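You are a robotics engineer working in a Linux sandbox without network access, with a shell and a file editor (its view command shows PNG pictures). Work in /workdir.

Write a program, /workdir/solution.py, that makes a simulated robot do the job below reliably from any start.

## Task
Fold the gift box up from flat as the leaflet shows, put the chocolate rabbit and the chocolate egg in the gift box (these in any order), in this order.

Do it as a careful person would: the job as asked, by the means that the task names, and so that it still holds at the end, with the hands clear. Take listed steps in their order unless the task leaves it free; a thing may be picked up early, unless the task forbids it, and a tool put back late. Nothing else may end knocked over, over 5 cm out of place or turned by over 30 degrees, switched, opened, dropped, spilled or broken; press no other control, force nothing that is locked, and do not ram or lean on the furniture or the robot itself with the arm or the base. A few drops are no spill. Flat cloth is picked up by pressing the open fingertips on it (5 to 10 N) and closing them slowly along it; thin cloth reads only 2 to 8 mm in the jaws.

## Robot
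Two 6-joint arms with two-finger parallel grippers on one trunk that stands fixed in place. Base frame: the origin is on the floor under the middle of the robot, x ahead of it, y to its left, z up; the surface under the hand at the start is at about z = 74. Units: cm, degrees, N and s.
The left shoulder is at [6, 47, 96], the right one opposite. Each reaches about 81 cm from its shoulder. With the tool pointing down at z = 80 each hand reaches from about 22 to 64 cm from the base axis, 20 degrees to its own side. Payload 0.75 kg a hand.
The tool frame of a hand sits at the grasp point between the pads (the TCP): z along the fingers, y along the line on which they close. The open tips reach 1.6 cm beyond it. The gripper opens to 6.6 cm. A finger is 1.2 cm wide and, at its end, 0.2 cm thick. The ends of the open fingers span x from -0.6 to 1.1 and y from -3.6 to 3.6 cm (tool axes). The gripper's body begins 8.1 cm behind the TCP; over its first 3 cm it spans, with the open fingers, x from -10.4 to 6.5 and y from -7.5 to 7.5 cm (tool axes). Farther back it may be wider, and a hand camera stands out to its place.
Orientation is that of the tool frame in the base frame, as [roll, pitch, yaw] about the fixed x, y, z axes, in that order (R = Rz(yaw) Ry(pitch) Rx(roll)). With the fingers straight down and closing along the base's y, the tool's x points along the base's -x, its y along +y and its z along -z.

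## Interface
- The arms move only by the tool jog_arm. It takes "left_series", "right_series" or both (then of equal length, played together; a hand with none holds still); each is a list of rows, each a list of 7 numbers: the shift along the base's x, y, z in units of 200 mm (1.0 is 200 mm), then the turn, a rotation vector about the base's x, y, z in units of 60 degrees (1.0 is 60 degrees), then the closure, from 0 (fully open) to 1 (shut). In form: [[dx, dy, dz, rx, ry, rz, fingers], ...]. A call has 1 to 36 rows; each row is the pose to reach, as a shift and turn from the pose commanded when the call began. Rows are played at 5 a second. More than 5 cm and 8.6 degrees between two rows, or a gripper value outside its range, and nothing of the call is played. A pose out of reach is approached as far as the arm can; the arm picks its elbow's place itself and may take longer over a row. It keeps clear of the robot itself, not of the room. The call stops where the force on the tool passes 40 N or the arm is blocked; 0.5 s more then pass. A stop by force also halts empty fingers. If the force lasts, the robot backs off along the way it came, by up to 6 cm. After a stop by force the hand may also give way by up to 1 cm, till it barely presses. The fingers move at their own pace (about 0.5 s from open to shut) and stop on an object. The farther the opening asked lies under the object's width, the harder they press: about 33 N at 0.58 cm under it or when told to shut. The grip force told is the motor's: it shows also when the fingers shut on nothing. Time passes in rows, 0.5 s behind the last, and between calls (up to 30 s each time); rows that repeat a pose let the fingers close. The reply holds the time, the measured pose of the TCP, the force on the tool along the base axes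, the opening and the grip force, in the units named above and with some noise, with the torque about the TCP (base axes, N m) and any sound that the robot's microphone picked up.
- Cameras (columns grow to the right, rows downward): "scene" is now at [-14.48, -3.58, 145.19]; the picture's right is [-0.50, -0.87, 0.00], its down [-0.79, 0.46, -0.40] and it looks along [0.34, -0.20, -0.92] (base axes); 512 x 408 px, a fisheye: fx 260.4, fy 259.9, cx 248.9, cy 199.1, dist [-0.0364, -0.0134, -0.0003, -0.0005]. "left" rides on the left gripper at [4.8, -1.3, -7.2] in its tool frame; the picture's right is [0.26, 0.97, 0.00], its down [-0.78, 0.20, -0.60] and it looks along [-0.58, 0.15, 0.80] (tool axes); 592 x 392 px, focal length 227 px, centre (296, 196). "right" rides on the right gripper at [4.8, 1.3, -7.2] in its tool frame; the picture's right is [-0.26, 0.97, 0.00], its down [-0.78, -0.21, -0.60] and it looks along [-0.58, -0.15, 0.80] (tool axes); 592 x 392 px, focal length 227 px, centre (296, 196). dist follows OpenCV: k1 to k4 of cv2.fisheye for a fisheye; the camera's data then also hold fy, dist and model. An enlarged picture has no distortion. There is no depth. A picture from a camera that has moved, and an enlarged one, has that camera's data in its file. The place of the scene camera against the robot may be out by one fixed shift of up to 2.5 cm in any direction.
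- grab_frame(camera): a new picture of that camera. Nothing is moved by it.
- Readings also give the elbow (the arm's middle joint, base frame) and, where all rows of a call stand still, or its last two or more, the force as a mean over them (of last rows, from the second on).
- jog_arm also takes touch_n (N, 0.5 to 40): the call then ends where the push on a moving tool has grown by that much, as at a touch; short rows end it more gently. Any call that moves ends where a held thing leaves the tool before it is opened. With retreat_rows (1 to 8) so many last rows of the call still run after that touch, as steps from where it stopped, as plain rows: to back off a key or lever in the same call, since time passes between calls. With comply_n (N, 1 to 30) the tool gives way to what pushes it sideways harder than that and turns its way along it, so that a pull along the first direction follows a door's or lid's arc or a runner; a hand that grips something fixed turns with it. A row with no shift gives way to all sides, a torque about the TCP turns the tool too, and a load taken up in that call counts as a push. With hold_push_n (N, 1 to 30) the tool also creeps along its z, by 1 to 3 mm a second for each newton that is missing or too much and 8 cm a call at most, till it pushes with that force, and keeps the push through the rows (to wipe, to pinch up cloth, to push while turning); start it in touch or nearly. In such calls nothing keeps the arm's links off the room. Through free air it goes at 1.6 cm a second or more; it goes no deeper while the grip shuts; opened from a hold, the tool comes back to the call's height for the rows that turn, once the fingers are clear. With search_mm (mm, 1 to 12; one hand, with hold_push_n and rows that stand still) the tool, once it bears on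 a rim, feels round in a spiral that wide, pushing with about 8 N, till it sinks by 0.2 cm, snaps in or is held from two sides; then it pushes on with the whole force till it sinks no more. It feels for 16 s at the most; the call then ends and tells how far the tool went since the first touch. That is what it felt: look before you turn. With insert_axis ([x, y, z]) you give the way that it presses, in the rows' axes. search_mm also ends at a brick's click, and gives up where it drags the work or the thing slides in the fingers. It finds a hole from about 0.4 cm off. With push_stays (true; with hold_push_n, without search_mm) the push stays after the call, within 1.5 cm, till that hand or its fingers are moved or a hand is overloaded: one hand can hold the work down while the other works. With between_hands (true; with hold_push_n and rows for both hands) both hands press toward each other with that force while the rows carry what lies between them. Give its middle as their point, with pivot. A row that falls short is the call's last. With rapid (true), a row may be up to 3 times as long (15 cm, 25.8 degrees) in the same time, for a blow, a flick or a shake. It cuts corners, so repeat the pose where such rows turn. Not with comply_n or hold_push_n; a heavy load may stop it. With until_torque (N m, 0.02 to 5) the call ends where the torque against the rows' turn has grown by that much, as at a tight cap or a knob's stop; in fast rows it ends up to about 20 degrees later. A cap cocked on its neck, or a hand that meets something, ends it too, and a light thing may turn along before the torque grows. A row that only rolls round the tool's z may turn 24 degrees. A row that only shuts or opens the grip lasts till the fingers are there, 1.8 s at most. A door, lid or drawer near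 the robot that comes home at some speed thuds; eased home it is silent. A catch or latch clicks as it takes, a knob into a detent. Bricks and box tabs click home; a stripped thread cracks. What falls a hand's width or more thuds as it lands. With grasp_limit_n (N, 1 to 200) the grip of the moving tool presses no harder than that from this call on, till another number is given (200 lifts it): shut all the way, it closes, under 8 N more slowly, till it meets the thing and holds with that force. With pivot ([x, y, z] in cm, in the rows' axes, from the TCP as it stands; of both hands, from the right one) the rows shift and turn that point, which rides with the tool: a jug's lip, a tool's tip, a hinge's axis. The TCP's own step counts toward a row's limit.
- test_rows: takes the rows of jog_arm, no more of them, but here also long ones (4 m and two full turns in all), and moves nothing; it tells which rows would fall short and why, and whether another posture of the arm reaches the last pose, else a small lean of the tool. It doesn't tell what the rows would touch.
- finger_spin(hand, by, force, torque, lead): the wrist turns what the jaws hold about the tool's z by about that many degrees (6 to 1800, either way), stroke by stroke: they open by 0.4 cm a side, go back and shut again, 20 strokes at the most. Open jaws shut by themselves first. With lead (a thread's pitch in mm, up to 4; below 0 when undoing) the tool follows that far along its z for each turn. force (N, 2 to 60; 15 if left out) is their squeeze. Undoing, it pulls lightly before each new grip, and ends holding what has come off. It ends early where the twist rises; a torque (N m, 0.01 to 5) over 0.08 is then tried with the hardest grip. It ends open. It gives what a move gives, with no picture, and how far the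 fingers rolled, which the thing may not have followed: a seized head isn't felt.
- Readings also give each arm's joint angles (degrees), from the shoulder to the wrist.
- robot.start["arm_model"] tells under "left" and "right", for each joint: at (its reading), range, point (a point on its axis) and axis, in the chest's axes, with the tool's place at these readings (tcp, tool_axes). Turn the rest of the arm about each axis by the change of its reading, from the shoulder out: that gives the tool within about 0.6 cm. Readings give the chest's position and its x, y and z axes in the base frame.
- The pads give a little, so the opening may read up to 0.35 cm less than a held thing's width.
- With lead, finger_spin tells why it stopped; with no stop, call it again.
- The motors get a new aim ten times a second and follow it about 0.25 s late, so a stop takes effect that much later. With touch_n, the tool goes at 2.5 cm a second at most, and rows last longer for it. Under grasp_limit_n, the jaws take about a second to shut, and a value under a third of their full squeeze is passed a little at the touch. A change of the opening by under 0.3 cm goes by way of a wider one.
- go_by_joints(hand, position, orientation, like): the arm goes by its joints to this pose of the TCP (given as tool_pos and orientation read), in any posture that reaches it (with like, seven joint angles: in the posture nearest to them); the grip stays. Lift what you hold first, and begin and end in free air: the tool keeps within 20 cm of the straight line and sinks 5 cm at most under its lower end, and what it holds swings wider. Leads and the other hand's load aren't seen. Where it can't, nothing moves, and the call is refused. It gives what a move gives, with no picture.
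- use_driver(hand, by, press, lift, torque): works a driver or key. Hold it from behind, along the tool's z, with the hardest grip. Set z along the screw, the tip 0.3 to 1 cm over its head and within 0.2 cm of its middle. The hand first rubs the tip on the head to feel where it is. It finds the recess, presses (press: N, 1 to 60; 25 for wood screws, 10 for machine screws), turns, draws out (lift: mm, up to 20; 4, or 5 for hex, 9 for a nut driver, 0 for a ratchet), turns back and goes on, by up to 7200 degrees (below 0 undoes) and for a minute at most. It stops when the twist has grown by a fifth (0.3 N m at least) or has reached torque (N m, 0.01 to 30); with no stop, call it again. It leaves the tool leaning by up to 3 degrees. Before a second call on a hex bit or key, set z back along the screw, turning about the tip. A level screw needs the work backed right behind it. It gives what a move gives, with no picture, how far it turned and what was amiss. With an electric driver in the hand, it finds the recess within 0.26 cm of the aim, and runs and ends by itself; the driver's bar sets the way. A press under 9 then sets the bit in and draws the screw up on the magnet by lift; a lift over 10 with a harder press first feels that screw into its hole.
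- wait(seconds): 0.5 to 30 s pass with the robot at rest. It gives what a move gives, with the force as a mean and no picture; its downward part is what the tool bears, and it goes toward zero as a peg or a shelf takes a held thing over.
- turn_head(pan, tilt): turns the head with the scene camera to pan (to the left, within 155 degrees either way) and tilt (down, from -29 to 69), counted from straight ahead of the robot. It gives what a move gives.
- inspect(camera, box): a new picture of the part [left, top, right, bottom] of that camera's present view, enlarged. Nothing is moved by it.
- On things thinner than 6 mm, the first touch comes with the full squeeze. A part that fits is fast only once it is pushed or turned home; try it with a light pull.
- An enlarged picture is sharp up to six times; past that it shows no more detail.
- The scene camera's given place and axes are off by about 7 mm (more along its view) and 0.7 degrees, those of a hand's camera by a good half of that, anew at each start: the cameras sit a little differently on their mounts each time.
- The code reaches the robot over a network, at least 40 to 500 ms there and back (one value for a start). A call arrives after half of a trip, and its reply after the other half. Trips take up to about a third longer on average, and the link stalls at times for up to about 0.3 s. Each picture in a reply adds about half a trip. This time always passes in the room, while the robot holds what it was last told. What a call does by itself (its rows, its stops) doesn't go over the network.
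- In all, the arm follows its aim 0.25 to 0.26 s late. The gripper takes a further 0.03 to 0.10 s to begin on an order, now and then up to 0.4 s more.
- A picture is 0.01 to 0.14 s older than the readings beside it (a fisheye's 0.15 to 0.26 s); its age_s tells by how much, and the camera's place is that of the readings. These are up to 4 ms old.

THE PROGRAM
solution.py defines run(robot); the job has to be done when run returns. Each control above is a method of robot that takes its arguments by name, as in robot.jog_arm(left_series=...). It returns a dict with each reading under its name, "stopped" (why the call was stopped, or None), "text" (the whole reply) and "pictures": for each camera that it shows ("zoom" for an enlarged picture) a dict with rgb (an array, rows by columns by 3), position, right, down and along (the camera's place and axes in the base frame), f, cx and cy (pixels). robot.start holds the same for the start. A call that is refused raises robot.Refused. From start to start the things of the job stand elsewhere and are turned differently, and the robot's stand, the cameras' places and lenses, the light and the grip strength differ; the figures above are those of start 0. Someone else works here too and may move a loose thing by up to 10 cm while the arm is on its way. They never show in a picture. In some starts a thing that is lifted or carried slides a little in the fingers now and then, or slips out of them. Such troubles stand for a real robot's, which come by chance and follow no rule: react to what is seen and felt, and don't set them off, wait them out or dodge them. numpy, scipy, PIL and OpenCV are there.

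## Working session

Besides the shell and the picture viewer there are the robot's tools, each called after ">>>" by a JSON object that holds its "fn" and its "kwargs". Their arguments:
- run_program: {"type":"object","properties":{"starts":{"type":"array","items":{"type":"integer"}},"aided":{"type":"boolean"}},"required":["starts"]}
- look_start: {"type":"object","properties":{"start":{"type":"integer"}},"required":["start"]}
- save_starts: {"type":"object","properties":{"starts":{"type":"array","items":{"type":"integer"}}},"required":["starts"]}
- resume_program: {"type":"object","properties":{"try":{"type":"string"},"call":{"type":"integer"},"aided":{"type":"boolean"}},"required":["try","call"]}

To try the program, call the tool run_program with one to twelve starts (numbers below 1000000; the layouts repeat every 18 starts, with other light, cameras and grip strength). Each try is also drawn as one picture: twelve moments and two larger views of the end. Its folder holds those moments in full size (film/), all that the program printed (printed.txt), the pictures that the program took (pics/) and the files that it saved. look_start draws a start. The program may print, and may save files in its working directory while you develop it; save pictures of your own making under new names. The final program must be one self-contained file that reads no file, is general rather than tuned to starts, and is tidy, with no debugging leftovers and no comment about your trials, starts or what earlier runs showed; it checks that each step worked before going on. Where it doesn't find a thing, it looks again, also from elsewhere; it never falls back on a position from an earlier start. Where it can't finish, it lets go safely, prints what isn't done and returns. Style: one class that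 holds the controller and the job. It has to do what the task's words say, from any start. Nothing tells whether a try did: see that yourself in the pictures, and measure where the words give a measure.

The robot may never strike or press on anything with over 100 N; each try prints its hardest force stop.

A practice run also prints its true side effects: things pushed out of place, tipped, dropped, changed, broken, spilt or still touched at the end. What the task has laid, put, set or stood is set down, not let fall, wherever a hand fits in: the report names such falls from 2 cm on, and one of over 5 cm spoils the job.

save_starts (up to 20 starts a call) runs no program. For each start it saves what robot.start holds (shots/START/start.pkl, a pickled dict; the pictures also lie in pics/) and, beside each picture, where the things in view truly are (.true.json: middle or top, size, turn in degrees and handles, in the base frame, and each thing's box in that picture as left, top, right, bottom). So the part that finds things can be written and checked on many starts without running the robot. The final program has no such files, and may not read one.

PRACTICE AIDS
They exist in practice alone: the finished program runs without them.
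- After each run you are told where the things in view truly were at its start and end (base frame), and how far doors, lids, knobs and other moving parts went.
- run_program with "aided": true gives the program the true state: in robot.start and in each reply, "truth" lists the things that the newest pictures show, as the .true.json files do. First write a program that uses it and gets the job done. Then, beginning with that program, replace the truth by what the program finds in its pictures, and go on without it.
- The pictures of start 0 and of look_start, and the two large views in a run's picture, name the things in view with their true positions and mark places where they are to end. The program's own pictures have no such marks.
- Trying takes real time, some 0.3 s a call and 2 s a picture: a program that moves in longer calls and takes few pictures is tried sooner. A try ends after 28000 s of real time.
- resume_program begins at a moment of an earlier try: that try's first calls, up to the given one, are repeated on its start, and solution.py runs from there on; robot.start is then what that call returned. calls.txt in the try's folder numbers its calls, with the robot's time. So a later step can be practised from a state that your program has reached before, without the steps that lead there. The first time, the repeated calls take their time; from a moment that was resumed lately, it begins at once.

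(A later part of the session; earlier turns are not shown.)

```bash
cd /workdir; ls; ls dev; wc -l dev/p*.py
```

```text
bak
dev
m.png
m0.png
m1.png
pics
runs
shots
solution.py
start0
brief.py
c1.py
e1.py
e10.py
e11.py
e12.py
e13.py
e14.py
e15.py
e16.py
e17.py
e18.py
e19.py
e2.py
e3.py
e4.py
e5.py
e6.py
e7.py
e8.py
e9.py
ed.py
id.py
id2.py
lc.sh
lg.sh
lib.py
mk.sh
mont.py
p1_head.py
p2_see.py
p3_motion.py
p4_073.bak
p4_fold.py
p5_job.py
rab.py
shots.py
show.sh
sk.py
sk_064.py
tc.py
tc2.py
tf.py
top.py
vis.py
wrap.py
  297 dev/p1_head.py
  152 dev/p2_see.py
  444 dev/p3_motion.py
  246 dev/p4_fold.py
  280 dev/p5_job.py
 1419 total
```

```bash
cd /workdir; cat dev/p1_head.py dev/p3_motion.py
```

```text
"""Folds a roll-end gift box from its flat blank and puts a chocolate egg and rabbit into it.

Lengths are in cm, angles in degrees, forces in N. A hand is named by its side k: +1 left, -1 right.
The box frame lies in the middle of the box's floor, z counted from the table. Each hand sees it
in its own coordinates: y points to the end that this hand folds and x to the long wall that it
folds (the left hand takes the back wall), so one description of a move serves both hands.
A hand's attitude is (lean toward x, lean toward y, spin); at spin 0 the jaws close along y.
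"""
import re
from itertools import product
from types import SimpleNamespace

import cv2
import numpy as np
from scipy import ndimage
from scipy.optimize import least_squares, minimize
from scipy.spatial.transform import Rotation

LEFT, RIGHT = 1, -1
SIDES = (LEFT, RIGHT)
NAMES = {LEFT: "left", RIGHT: "right"}
X, Y, Z = np.eye(3)
DOWN = np.diag([-1.0, 1.0, -1.0])
TABLE = 74.0
DECK = 17.3  # the hands must stay ahead of the robot's own deck
OPEN = 6.6

# The arms: driven joints, their friction band (deg), stiffness (N m / deg) and give under gravity.
JOINTS = [0, 1, 3, 4, 5, 6]
BAND = np.array([0.2, 1.2, 0.46, 0.15, 0.15, 0.15])
STIFFNESS = np.array([3.0, 3.5, 5.2, 1.0, 1.3, 0.7])
SAG = np.array([0.0, 3.24, 0.72, 8.0, 3.7, 0.0])
AT_REST = np.array([0.0, 0.35, 0.0, 0.0, 0.0, 0.0])
TIP = (0.25, 0.0, 1.6)  # the point between the fingertips, in tool axes
PADS = (0.25, 0.0, 0.75)
CORNERS = np.array([[0.85, -3.33, 1.6], [0.85, 3.33, 1.6]])  # of the open fingertips, nearest to the camera

# The blank.
CARD = 0.3
HALF_WIDTH, HALF_LENGTH, WALL = 6.15, 9.3, 4.85
TOP_HINGE, FLAP_EDGE = 14.15, 19.35
EAR = [(0.4, 0), (4.65, 0), (4.65, 3.3), (3.2, 5.3), (0.4, 5.3)]
DOTS = np.array([[(1.5 - j) * 2.715 + 0.33 * (-1) ** i, (2.5 - i) * 2.67, CARD]
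                 for i in range(6) for j in range(4)])
PINK_DOTS = np.array([(i + j) % 3 == 1 for i in range(6) for j in range(4)])

# The chocolates, as balls (x, y, z, radius), and the ways they can rest (roll, point to grip them by).
CHOCOLATES = {
    "egg": (np.array([[0, -1.9, 1.5, 1.5], [0, 1.9, 1.5, 1.5], [0.65, -1.3, 1.5, 1.5], [-0.65, -1.3, 1.5, 1.5],
                      [0.9, -0.3, 1.5, 1.5], [-0.9, -0.3, 1.5, 1.5], [0.6, 0.9, 1.5, 1.5], [-0.6, 0.9, 1.5, 1.5]]),
            [(0, (0, -0.2, 1.3))]),
    "rabbit": (np.array([[0, -0.6, 2.2, 2.1], [0.85, -0.4, 1.6, 1.65], [-0.85, -0.4, 1.6, 1.65], [0, 0.8, 3.3, 1.9],
                         [0, 0.6, 2.1, 1.5], [-0.1, 1.2, 6.4, 1.4], [-0.4, 2.2, 6.3, 0.8], [1, -0.2, 6.9, 0.8],
                         [0, -0.9, 6.6, 0.7], [1.6, -1.2, 6.6, 0.6], [0.1, -1.8, 6.5, 0.5], [0, -2.6, 1.2, 0.6],
                         [1.45, 1.5, 0.6, 0.65], [-1.45, 1.5, 0.6, 0.65]]),
               [(0, (0, -0.3, 1.8)), (93, (0, 0, 2.7)), (-102, (0, 0, 2.7))])}
GENTLE = 9  # the squeeze that hollow chocolate is held with

WORK_X, WORK_Y = 36.5, 4.0  # the box is folded about here, where both hands reach all of it
UPRIGHT, RESTING, HOLDING = (0, 0, 0), (0, 22, 0), (0, 22, 90)


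def sin(angle):
    return np.sin(np.radians(angle))


def cos(angle):
    return np.cos(np.radians(angle))


def turn(vector):
    """The rotation matrix of a rotation vector in degrees."""
    return Rotation.from_rotvec(np.radians(vector)).as_matrix()


def turn_of(matrix):
    return np.degrees(Rotation.from_matrix(matrix).as_rotvec())


def oriented(tilt, spin):
    """A tool that points down, spun about the vertical and then tilted."""
    return turn(tilt) @ turn(Z * spin) @ DOWN


def tilt_and_spin(axes):
    hinge = np.cross(-Z, axes[:, 2])
    size = np.linalg.norm(hinge)
    tilt = hinge / max(size, 1e-9) * np.degrees(np.arctan2(size, -axes[2, 2]))
    return tilt, turn_of(turn(-tilt) @ axes @ DOWN)[2]


# ---------------------------------------------------------------- the arms

def forward(arm, q):
    """The TCP, the tool's axes and the Jacobian (per degree) at the joint angles q."""
    axes, shift, hinges, points = np.eye(3), np.zeros(3), [], []
    for axis, point, angle in zip(arm.axis, arm.point, q - arm.at):
        hinges.append(axes @ axis)
        points.append(axes @ point + shift)
        step = turn(axis * angle)
        shift = axes @ (point - step @ point) + shift
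        axes = axes @ step
    tcp = axes @ arm.tcp + shift
    hinges = np.array(hinges)
    sweep = np.radians(np.cross(hinges, tcp - np.array(points)))
    return tcp, axes @ arm.axes, np.vstack([sweep.T, hinges.T])


def inverse(arm, tcp, axes, q):
    """The joint angles near q for a pose, and whether the arm can take it."""
    q = np.array(q, float)
    for _ in range(40):
        now, now_axes, jacobian = forward(arm, q)
        miss = np.r_[tcp - now, turn_of(axes @ now_axes.T)]
        if np.abs(miss).max() < 1e-3:
            return q, bool(np.all((q > arm.range[:, 0] + 1) & (q < arm.range[:, 1] - 1)))
        step = np.linalg.solve(jacobian.T @ jacobian + 1e-5 * np.eye(6), jacobian.T @ miss)
        q += step * min(1, 20 / np.abs(step).max())
    return q, False


def sag(arm, q):
    """How far each joint gives under the arm's weight."""
    _, axes, jacobian = forward(arm, q)
    lever = np.cross(jacobian[3:].T, 0.014 * axes[:, 0] - 0.155 * axes[:, 2])[:, 2]
    return (0.573 * jacobian[2] + lever) * SAG


def hand_parts(opening):
    """The rail, motor, camera, wrist and fingers of a hand as blocks (from, to) along the tool's axes."""
    parts = [(-2.6, 2.6, -7.6, 7.6, -11.5, -7.0), (-10.6, -2.6, -2.3, 2.3, -13.0, -8.0),
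             (2.6, 6.5, -2.6, 2.6, -8.8, -5.8), (-2.8, 2.8, -3.0, 3.0, -22.0, -11.0)]
    half = opening / 2
    for back, front, wide, thick in ((-7.0, -3.0, 1.7, 2.8), (-3.0, -0.7, 1.3, 1.9), (-0.7, 1.6, 0.9, 0.8)):
        parts += [(-wide, wide, half, half + thick, back, front), (-wide, wide, -half - thick, -half, back, front)]
    return np.reshape(parts, (-1, 3, 2))


def hand_shape(opening):
    """Points all over a hand, in tool axes."""
    grids = [np.meshgrid(*[np.linspace(low, high, int((high - low) / 2.5) + 2) for low, high in part])
             for part in hand_parts(opening)]
    return np.vstack([np.stack(grid, -1).reshape(-1, 3) for grid in grids])


def hand_gap(tcp, axes, opening, balls):
    """The room between a hand and balls (x, y, z, radius)."""
    parts, middles = hand_parts(opening), ((balls[:, :3] - tcp) @ axes)[:, None]
    outside = np.maximum(parts[..., 0] - middles, middles - parts[..., 1])
    gaps = np.linalg.norm(outside.clip(0), axis=2) + outside.max(2).clip(max=0) - balls[:, 3:]
    return gaps.min(initial=np.inf)


# ---------------------------------------------------------------- the cameras

def camera_axes(picture):
    return np.array([picture["right"], picture["down"], picture["along"]])


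def project(picture, points):
    """The pixels at which a picture shows points of the base frame."""
    x, y, z = np.moveaxis((np.asarray(points, float) - picture["position"]) @ camera_axes(picture).T, -1, 0)
    if picture.get("model") == "fisheye":
        radius = np.hypot(x, y) + 1e-9
        angle = np.arctan2(radius, z)
        scale = angle * np.polyval([*picture["dist"][::-1], 1], angle ** 2) / radius
    else:
        scale = 1 / np.maximum(z, 0.1)
    return np.stack([picture["cx"] + picture["f"] * scale * x,
                     picture["cy"] + picture.get("fy", picture["f"]) * scale * y], -1) - 0.5


def on_level(picture, pixels, height):
    """Where the rays through pixels of an undistorted picture meet a level above the table."""
    flat = (np.asarray(pixels, float) + 0.5 - [picture["cx"], picture["cy"]]) / picture["f"]
    rays = np.concatenate([flat, np.ones_like(flat[..., :1])], -1) @ camera_axes(picture)
    length = (TABLE + height - picture["position"][2]) / np.minimum(rays[..., 2], -1e-3)
    return picture["position"] + rays * length[..., None]


def sample(picture, layer, points):
    """The values of a layer of a picture at points of the base frame; NaN outside of it."""
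    u, v = np.moveaxis(project(picture, points), -1, 0)
    return ndimage.map_coordinates(layer.astype(np.float32), [v, u], order=1, cval=np.nan)


def colours(picture, blur=0.8):
    return cv2.GaussianBlur(picture["rgb"].astype(np.float32), (0, 0), blur).transpose(2, 0, 1) + 1


def card_mask(picture):
    red, green, blue = colours(picture)
    return (blue < 0.66 * green) & (red > 0.9 * green) & (red < 1.75 * green) & (green > 22)


def dot_blobs(picture):
    """The pixels of the round holes in the card's colour, and which of them are pink."""
    labels, _ = ndimage.label(~card_mask(picture))
    rim = np.r_[labels[0], labels[-1], labels[:, 0], labels[:, -1]]
    pixels, pink = [], []
    for label, (rows, columns) in ndimage.value_indices(labels, ignore_value=0).items():
        if not 12 < len(rows) < 3000 or label in rim:
            continue
        blob = np.c_[columns, rows]
        small, large = np.sqrt(np.linalg.eigvalsh(np.cov(on_level(picture, blob, CARD)[:, :2].T)).clip(0))
        if small > 0.16 and large < min(0.46, 1.8 * small):
            red, green, _ = np.median(picture["rgb"][rows, columns], 0)
            pixels.append(blob.mean(0))
            pink.append(red > 1.38 * green)
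    return np.reshape(pixels, (-1, 2)), np.array(pink, bool)


def find_dots(picture, expected):
    """The pixels of the dots on the box's floor and their places in the box frame, or None.

    The pattern repeats itself, so where only a part of it shows, the fit at the expected place wins.
    """
    pixels, pink = dot_blobs(picture)
    if len(pixels) < 7:
        return None
    seen = on_level(picture, pixels, CARD) @ [1, 1j, 0]
    best, placed = 0, None
    for yaw in np.radians(np.arange(-90, 90, 3)):
        pattern = DOTS @ [1, 1j, 0] * np.exp(1j * yaw)
        middles = (seen[:, None] - pattern)[pink[:, None] == PINK_DOTS]
        apart = np.abs(middles[:, None] - middles)
        votes = np.clip(1 - (apart / 0.8) ** 2, 0, 1).sum(1) - 1.5 * (np.abs(middles - expected @ [1, 1j, 0]) > 2.5)
        if votes.max() > best:
            best, placed = votes.max(), pattern + middles[apart[votes.argmax()] < 0.55].mean()
    misses = np.abs(seen[:, None] - placed)
    good = misses.min(1) < 0.8
    if best < 5 or good.sum() < max(7, 0.6 * len(seen)):
        return None
    return pixels[good], DOTS[misses.argmin(1)[good]]


def floor_pose(picture, pixels, dots):
    """The middle and yaw of the box's floor, and how much too large the picture shows it."""
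    seen, pattern = on_level(picture, pixels, CARD) @ [1, 1j, 0], dots @ [1, 1j, 0]
    weights = np.ones(len(seen))
    for _ in range(4):
        factor, middle = np.linalg.lstsq(np.c_[pattern, np.ones(len(seen))] * weights[:, None],
                                         seen * weights, rcond=None)[0]
        weights = 1 / np.maximum(np.abs(factor * pattern + middle - seen), 0.05)
    return np.array([middle.real, middle.imag, TABLE]), np.degrees(np.angle(factor)), abs(factor)


def moved_camera(picture, shift, rotation=(0, 0, 0)):
    right, down, along = camera_axes(picture) @ turn(rotation).T
    return dict(picture, position=picture["position"] + shift, right=right, down=down, along=along)


def mount_error(pictures, tcp, axes):
    """How far a hand's camera is from its given place, in tool axes, by where it shows the open fingertips."""
    picture, light = pictures[0], np.max([colours(each, 0.6).max(0) for each in pictures], 0)
    pixels = []
    for corner in CORNERS:
        near, beyond = project(picture, tcp + [corner, corner + [0.5, -0.12 * corner[1], 0.8]] @ axes.T)
        u, v = near.astype(int) - 35
        window = cv2.resize(light[v:v + 70, u:u + 70], None, fx=4, fy=4).clip(0, 255).astype(np.uint8)
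        labels, _ = ndimage.label(cv2.threshold(window, 0, 1, cv2.THRESH_BINARY_INV + cv2.THRESH_OTSU)[1])
        finger = np.argwhere(labels == np.bincount(labels[labels > 0]).argmax())[:, ::-1]
        pixels.append((finger[(finger @ (beyond - near)).argmax()] + 0.5) / 4 - 0.5 + [u, v])
    fit = least_squares(lambda x: (project(moved_camera(picture, axes @ x), tcp + CORNERS @ axes.T) - pixels).ravel(),
                        np.zeros(3))
    return fit.x if np.abs(fit.fun).max() < 2.5 and np.linalg.norm(fit.x) < 2 else None


def find_leaflet(picture):
    """The middle and yaw of the leaflet's foot: a long straight step from blue mat to white board."""
    red, green, blue = colours(picture)
    blueness, card = np.log(blue / red), card_mask(picture)
    depth, width = np.arange(36, 76, 0.25), np.arange(-50, 50, 0.5)
    best, found = 0, None
    for yaw in np.arange(-30, 31, 1.0):
        grid = np.stack(np.broadcast_arrays(depth[:, None], width, TABLE), -1) @ turn(Z * yaw).T
        tone, light, yellow = (sample(picture, layer, grid) for layer in (blueness, green, card))
        near, far = slice(0, -5), slice(5, None)
        step = np.clip(np.nan_to_num(tone[near] - tone[far]) - 0.1, 0, 0.2) / 0.2
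        step *= (light[far] > 0.8 * light[near]) & (yellow[near] < 0.5) & (yellow[far] < 0.5)
        score = ndimage.uniform_filter(step, (4, 84), mode="constant")
        if score.max() > best:
            row, column = np.unravel_index(score.argmax(), score.shape)
            best, found = score.max(), (grid[row + 2, column], yaw)
    return found if best > 0.35 else None


def find_table_edge(picture):
    """How far ahead the table begins, by the farthest sharp step in colour across the view; 0 if the deck hides it."""
    depth, width, steps = np.arange(18, 38, 0.25), np.arange(-42, 43), 0
    for yaw in range(-6, 7):
        grid = np.stack(np.broadcast_arrays(depth[:, None], width, TABLE), -1) @ turn(Z * yaw).T
        tones = np.log([sample(picture, layer, grid) for layer in colours(picture)])
        step = np.nan_to_num(np.abs(tones[:, 4:] - tones[:, :-4]).max(0))
        steps = np.maximum(steps, np.percentile(step, 35, axis=1))
    edges = depth[2:-2][(steps > 0.3) & (steps == ndimage.maximum_filter(steps, 17))]
    return edges[edges > 25.3].max(initial=0)


class GiftBoxRobot:
    """The controller of the two arms and the job."""

    def __init__(self, robot):
        self.robot = robot
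        self.reading = robot.start
        self.hands = {k: self.new_hand(NAMES[k]) for k in SIDES}
        self.scene = None  # the scene camera's data with the head turned to the work
        self.scene_shift = np.zeros(3)
        self.picture = None  # the newest close picture of the box
        self.middle, self.yaw = np.array([WORK_X, 0.0, TABLE]), 0.0
        self.leaflet, self.table_edge = None, 0
        self.folds = {**{(name, k): 0 for name in ("wall", "end", "flap") for k in SIDES},
                      **{("ear", k, side): 0 for k in SIDES for side in SIDES}}
        self.things = {}  # the chocolates as they were last seen
        self.worker = LEFT  # the hand that works while the other one holds the box
        self.carrying = False
        self.clicks = {k: 0 for k in SIDES}  # of the tabs at each end
< truncated lines 318-449 >
...    slips, row = slips + 1, re.search(r"row (\d+)", stop)
                played, count = max(0, int(row.group(1)) - 2) if row else 0, len(next(iter(series.values())))
                for k, hand in self.hands.items():
                    series.setdefault(k, [(*hand.sent, hand.opening)] * count)
                    hand.sent, hand.gain = (self.rest_command(k)[0] + hand.trim, self.rest_command(k)[1]), 1
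            else:
                for k in series:
                    *self.hands[k].sent, self.hands[k].opening = series[k][:played][-1]
                if stop or "short" in reply["text"]:
                    self.resync("commanded pose is now" in reply["text"])
                    raise RuntimeError(stop or "a hand fell short of its pose")
            series = {k: commands[played:] for k, commands in series.items()}

    def drive(self, ways, pushes=None, step=2.5, degrees=5.5, dwell=0, loading=False, free=False, **options):
        """Move hands along ways in the base frame while their pushes change to the given ones.

        A push is one force, reached at the end, or a force for each step.
        A move through free air also trims away what the hand still misses by.
        """
        series = {}
        for k, way in ways.items():
            steps = self.plan(k, way, step, degrees)
            steps += steps[-1:] * (2 if free else dwell)
            old = self.hands[k].push
            new = np.asarray((pushes or {}).get(k, old), float)
            if new.ndim == 1:
                new = np.linspace(old, new, len(steps) + 1)[1:]
            series[k] = self.commands(k, steps, [*new, *[new[-1]] * len(steps)], loading)
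        count = max(map(len, series.values()))
        self.play({k: rows + rows[-1:] * (count - len(rows)) for k, rows in series.items()}, **options)
        for k in ways if free else ():
            hand = self.hands[k]
            hand.trim = hand.trim + hand.gain * np.clip(self.aim(k) - self.tip(k), -1.2, 1.2)
            hand.gain = 0.5

    def touch(self, sides, surface=None):
        """Let the fingertips bear lightly on what is under them; a known surface corrects the hands' heights."""
        self.drive({k: [(None,)] * 3 for k in sides}, {k: -5 * Z for k in sides}, loading=True)
        for k in sides:
            hand, (tcp, axes) = self.hands[k], self.read_pose(k)
            if surface is not None:
                ends = [[TIP[0] + x, y * (hand.opening / 2 + 0.2), TIP[2]] for x in (-0.6, 0.6) for y in (-1, 1)]
                lowest = (tcp + hand.error + ends @ (axes @ hand.twist).T)[:, 2].min()
                hand.error = hand.error + Z * np.clip(TABLE + surface - lowest, -0.6, 0.6)
            hand.tcp = np.r_[hand.tcp[:2], tcp[2] + hand.error[2]]
            hand.q = self.joints_for(k, hand.tcp, hand.axes)[0]

    def bear_down(self, k, force):
        """Press with a force, and leave the joints in the middle of their friction so that they keep it."""
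        self.drive({k: [(None,)] * 4}, {k: -force * Z}, loading=True)
        self.hands[k].drag = np.zeros(6)
        self.drive({k: [(None,)]})

    def set_jaws(self, k, opening, rows=3, **options):
        self.drive({k: [(None, None, opening)] * rows}, **options)

    # ------------------------------------------------------------ moving about the box

    def own_axes(self, k):
        return turn(Z * self.yaw) * [k, k, 1]

    def spot(self, k, *place):
        return self.middle + self.own_axes(k) @ place

    def own(self, k, point):
        return (point - self.middle) @ self.own_axes(k)

    def facing(self, k, lean_x, lean_y, spin):
        return turn(Z * self.yaw) @ turn(Y * k * lean_x) @ turn(-X * k * lean_y) @ turn(Z * k * spin) @ DOWN

    def way(self, k, *points):
        """Waypoints from points (x, y, z[, attitude[, opening]]) in the hand's own coordinates."""
        points = [(*point, None, None) for point in points]
        return [(self.spot(k, *p[:3]), p[3] and self.facing(k, *p[3]), p[4]) for p in points]

    def work(self, k, *points, push=None, brace=None, **options):
        """Move one hand in its own coordinates; brace is a new push for the other hand, in that one's."""
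        ways, pushes = {k: self.way(k, *points)}, {}
        if push is not None:
            pushes[k] = np.array(push) @ self.own_axes(k).T
        if brace is not None:
            ways[-k], pushes[-k] = [(None,)] * min(3, len(points)), self.own_axes(-k) @ brace
        self.drive(ways, pushes, **options)

    def line_up(self, k, attitude, opening=OPEN):
        """Turn the working hand to an attitude and the other one to hold the box, both well above it."""
        self.worker = k
        for hand in self.hands.values():
            hand.point = TIP
        self.drive({k: self.way(k, (0, 15, 11, attitude, opening)), -k: self.way(-k, (0, 11, 11, HOLDING, 0))},
                   degrees=7)
        self.confirm_box()

    def best_attitude(self, k, place, attitudes, opening):
        """The first of some attitudes in which the hand has room at a place, or else the one with the most."""
        return max(attitudes, key=lambda attitude: min(0.7, self.clearance(
            k, self.spot(k, *place), self.facing(k, *attitude), opening)))

    def hold(self, k, x, y, attitude=HOLDING):
        """Pin the card to the table with the shut fingers."""
        self.work(k, (x, y, 8, attitude, 0), (x, y, 1.5), free=True)
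        self.work(k, (x, y, CARD + 0.15), step=0.5)
        self.touch([k], CARD)
        self.bear_down(k, 17)
        self.confirm_box()

    def feel_table(self, k, x, y):
        """Set the working fingertip on the table; gives the height at which it just clears it."""
        self.work(k, (x, y, 0.05), step=0.5)
        self.touch([k], 0)
        return self.aim(k)[2] - TABLE + 0.05

    def rise(self, height):
        """Take the pushes off and lift the hands straight up."""
        ways = {k: [(None,)] * 2 for k in SIDES}
        if any(hand.push.any() for hand in self.hands.values()):
            self.drive(ways, {k: np.zeros(3) for k in SIDES})
        ways = {k: [(self.aim(k) + Z * (TABLE + height - self.aim(k)[2]),)] for k in SIDES
                if self.aim(k)[2] < TABLE + height - 0.5}
        if ways:
            self.drive(ways)

    def back_off(self):
        """Get clear of the work after a move was cut short: the working hand first, then the one that holds."""
        self.carrying = False
        for k in (self.worker, -self.worker) * 2:
            try:
                if k == self.worker:
                    self.set_jaws(k, min(OPEN, self.width(k) + 1.5), grasp_limit_n=200)
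                self.drive({k: [(np.r_[self.aim(k)[:2], max(self.aim(k)[2], TABLE + 10)],)]}, {k: [np.zeros(3)]}, step=1.5)
            except RuntimeError as trouble:
                print(f"backing off: {trouble}")

    def stand_by(self):
        """Let go of the box and rest the hands beside it, where they hide nothing of it."""
        self.rise(9)
        ways = {}
        for k, hand in self.hands.items():
            hand.point = TIP
            x, y, z = self.own(k, self.aim(k))
            ways[k] = self.way(k, (x / 2, max(y, 13), max(z, 12))) + [
                (np.array([WORK_X, WORK_Y + 21 * k, TABLE + 14]), oriented(-X * k * RESTING[1], 0))]
        self.drive(ways, step=3.5, degrees=7)

    def stand_aside(self):
        """Hold the hands high and wide apart, so that the scene camera sees the whole mat."""
        for hand in self.hands.values():
            hand.point = TIP
        self.rise(14)
        self.drive({k: [(np.array([33, 39 * k, TABLE + 27]), DOWN)] for k in SIDES}, step=3.5, degrees=7)

    def leaflet_gap(self, points):
        """How far points stay from the leaflet: a board 42 cm wide that leans back from its foot."""
        if self.leaflet is None:
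            return np.inf
        foot, yaw = self.leaflet
        x, y, z = ((np.asarray(points) - foot) @ turn(Z * yaw)).T
        return np.max([z * sin(19) - x * cos(19), np.abs(y) - 21.5, z - 27, x - 20], 0).min()

    def clearance(self, k, point, axes, opening, balls=np.zeros((0, 4)), elbow=22):
        """The room that a hand with its tips at a point has from deck, leaflet and balls; -inf out of its reach."""
        hand, tcp = self.hands[k], point - axes @ TIP
        toward = tcp - hand.arm.point[0]
        heading = -k * np.degrees(np.arctan2(toward[1], toward[0]))
        q, reached = inverse(hand.arm, tcp, axes, [heading, 25, 70, 0, 70, heading + k * tilt_and_spin(axes)[1]])
        if not reached or q[2] < elbow or np.abs(q[3:]).max() > 165:
            return -np.inf
        points = tcp + hand_shape(opening) @ axes.T
        return min(points[:, 0].min() - DECK, self.leaflet_gap(points), hand_gap(tcp, axes, opening, balls))

    # ------------------------------------------------------------ looking

    def zoom(self, middle, reach):
        """An enlarged scene picture of the table within a reach (along x, along y) of a point."""
        corners = [[middle[0] + a * reach[0], middle[1] + b * reach[1], TABLE + z]
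                   for a in (-1, 0, 1) for b in (-1, 0, 1) for z in (0, 6)]
        pixels = project(moved_camera(self.scene, self.scene_shift), corners).clip(0, self.scene["rgb"].shape[1::-1])
        box = [int(value) for value in (*pixels.min(0), *pixels.max(0))]
        return moved_camera(self.call("inspect", camera="scene", box=box)["pictures"]["zoom"], self.scene_shift)

    def hand_picture(self, k):
        """A picture of the hand's camera, with the camera's place set right."""
        hand = self.hands[k]
        picture = self.call("grab_frame", camera=hand.name)["pictures"][hand.name]
        tcp, axes = self.read_pose(k)
        rotation, tip = axes @ hand.mount_turn, tcp + axes @ TIP
        arm = picture["position"] - tip
        return moved_camera(picture, turn(rotation) @ arm - arm + axes @ hand.mount + hand.error, rotation)

    def spot_box(self, near):
        """Look for the box's floor near a place; gives the scale at which it shows, or None."""
        for _ in range(2):
            picture = self.zoom(near, (13, 22))
            dots = find_dots(picture, self.middle)
            if dots is None:
                return None
            self.middle, self.yaw, scale = floor_pose(picture, *dots)
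            self.picture = picture
            if np.linalg.norm(self.middle[:2] - near[:2]) < 3:
                break
            near = self.middle
        return scale

    def glance(self):
        """Follow the box between the hands, if enough of its floor shows; tells whether it has moved far."""
        picture = self.zoom(self.middle, (11, 15))
        dots = find_dots(picture, self.middle)
        if dots is None:
            return False
        middle, yaw, _ = floor_pose(picture, *dots)
        far = np.linalg.norm(middle - self.middle) > 1.5 or abs(yaw - self.yaw) > 8
        if far and len(dots[0]) < 11:
            return False
        self.middle, self.yaw = middle, yaw
        return far

    def confirm_box(self):
        if self.glance():
            raise RuntimeError("the box has moved")

    def locate_box(self):
        """Measure where the box lies; if it is not where it was, search the mat with the hands aside."""
        scale = self.spot_box(self.middle)
        if scale is None:
            self.stand_aside()
            for near in (self.middle, *[np.array([x, y]) for x in (34, 50) for y in (0, -22, 22)]):
                scale = scale or self.spot_box(near)
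        if scale is None:
            raise RuntimeError("the box is nowhere to be seen")
        return scale

    def survey(self):
        """Find the box and the leaflet."""
        self.rise(29)
        self.stand_aside()
        self.call("turn_head", pan=0, tilt=55)
        self.scene = self.call("grab_frame", camera="scene")["pictures"]["scene"]
        scale = self.locate_box()
        self.scene_shift[2] += (self.scene["position"][2] - TABLE) * (1 / scale - 1)
        self.locate_box()
        for reach in ((17, 40), (22, 48)):
            self.leaflet = self.leaflet or find_leaflet(self.zoom((56, 0), reach))

    def view_errors(self, k):
        """Look at the dots at three spins; gives the camera's mount error and how the hand is shifted and turned."""
        pictures, poses, shifts, turns = [], [], [], []
        for spin in (90, 0, -90):
            views = [(self.middle + [x, k * y, 10], oriented(-X * k * lean, k * spin))
                     for y, lean in ((2, 22), (6, 22), (9, 30), (13, 32), (17, 32)) for x in (0, -3, 3, -7, 7)]
            view = next((view for view in views if self.clearance(k, *view, OPEN, elbow=50) > 1), None)
            if view is None:
                continue
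            self.drive({k: [(view[0] + 3 * Z, view[1], OPEN), view]}, step=3.5, degrees=7, free=True)
            picture = self.hand_picture(k)
            found = find_dots(picture, self.middle)
            if found is None:
                continue
            pixels, dots = found[0], self.middle + found[1] @ turn(Z * self.yaw).T
            fit = least_squares(lambda x: (project(moved_camera(picture, x[:3], x[3:]), dots) - pixels).ravel(),
                                np.zeros(6), loss="soft_l1", f_scale=0.5)
            arm = self.tip(k) - picture["position"]
            shift = fit.x[:3] + turn(fit.x[3:]) @ arm - arm
            if np.std(fit.fun) < 1.5 and np.linalg.norm(shift) < 5:
                pictures.append(picture)
                poses.append(self.read_pose(k))
                shifts.append(shift)
                turns.append(fit.x[3:] @ poses[-1][1])
        mount = mount_error(pictures, *poses[0]) if len(pictures) >= 2 else None
        if mount is None:
            return None
        return mount, np.mean([shift - axes @ mount for shift, (_, axes) in zip(shifts, poses)], 0), np.mean(turns, 0)

    def calibrate(self):
        """Tie the hands and their cameras to the scene camera by the dots that all of them see."""
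        found = {}
        for k in SIDES:
            self.worker = k
            for _ in range(3):
                found[k], seen = self.view_errors(k), self.middle
                self.stand_aside()
                self.locate_box()
                if found[k] is not None and np.linalg.norm(self.middle - seen) < 0.3:
                    break
            else:
                raise RuntimeError(f"the {NAMES[k]} hand's camera does not see the box")
        offset = (found[LEFT][1] + found[RIGHT][1]) * [0.5, 0.5, 0]
        for k, hand in self.hands.items():
            hand.mount, hand.error, hand.mount_turn = found[k][0], found[k][1] - offset, found[k][2]
            hand.twist = turn(Z * hand.mount_turn[2])
            hand.tcp, hand.axes = hand.tcp + hand.error, hand.axes @ hand.twist
        self.scene_shift, self.middle = self.scene_shift - offset, self.middle - offset
        if self.leaflet:
            self.leaflet = self.leaflet[0] - offset, self.leaflet[1]
```

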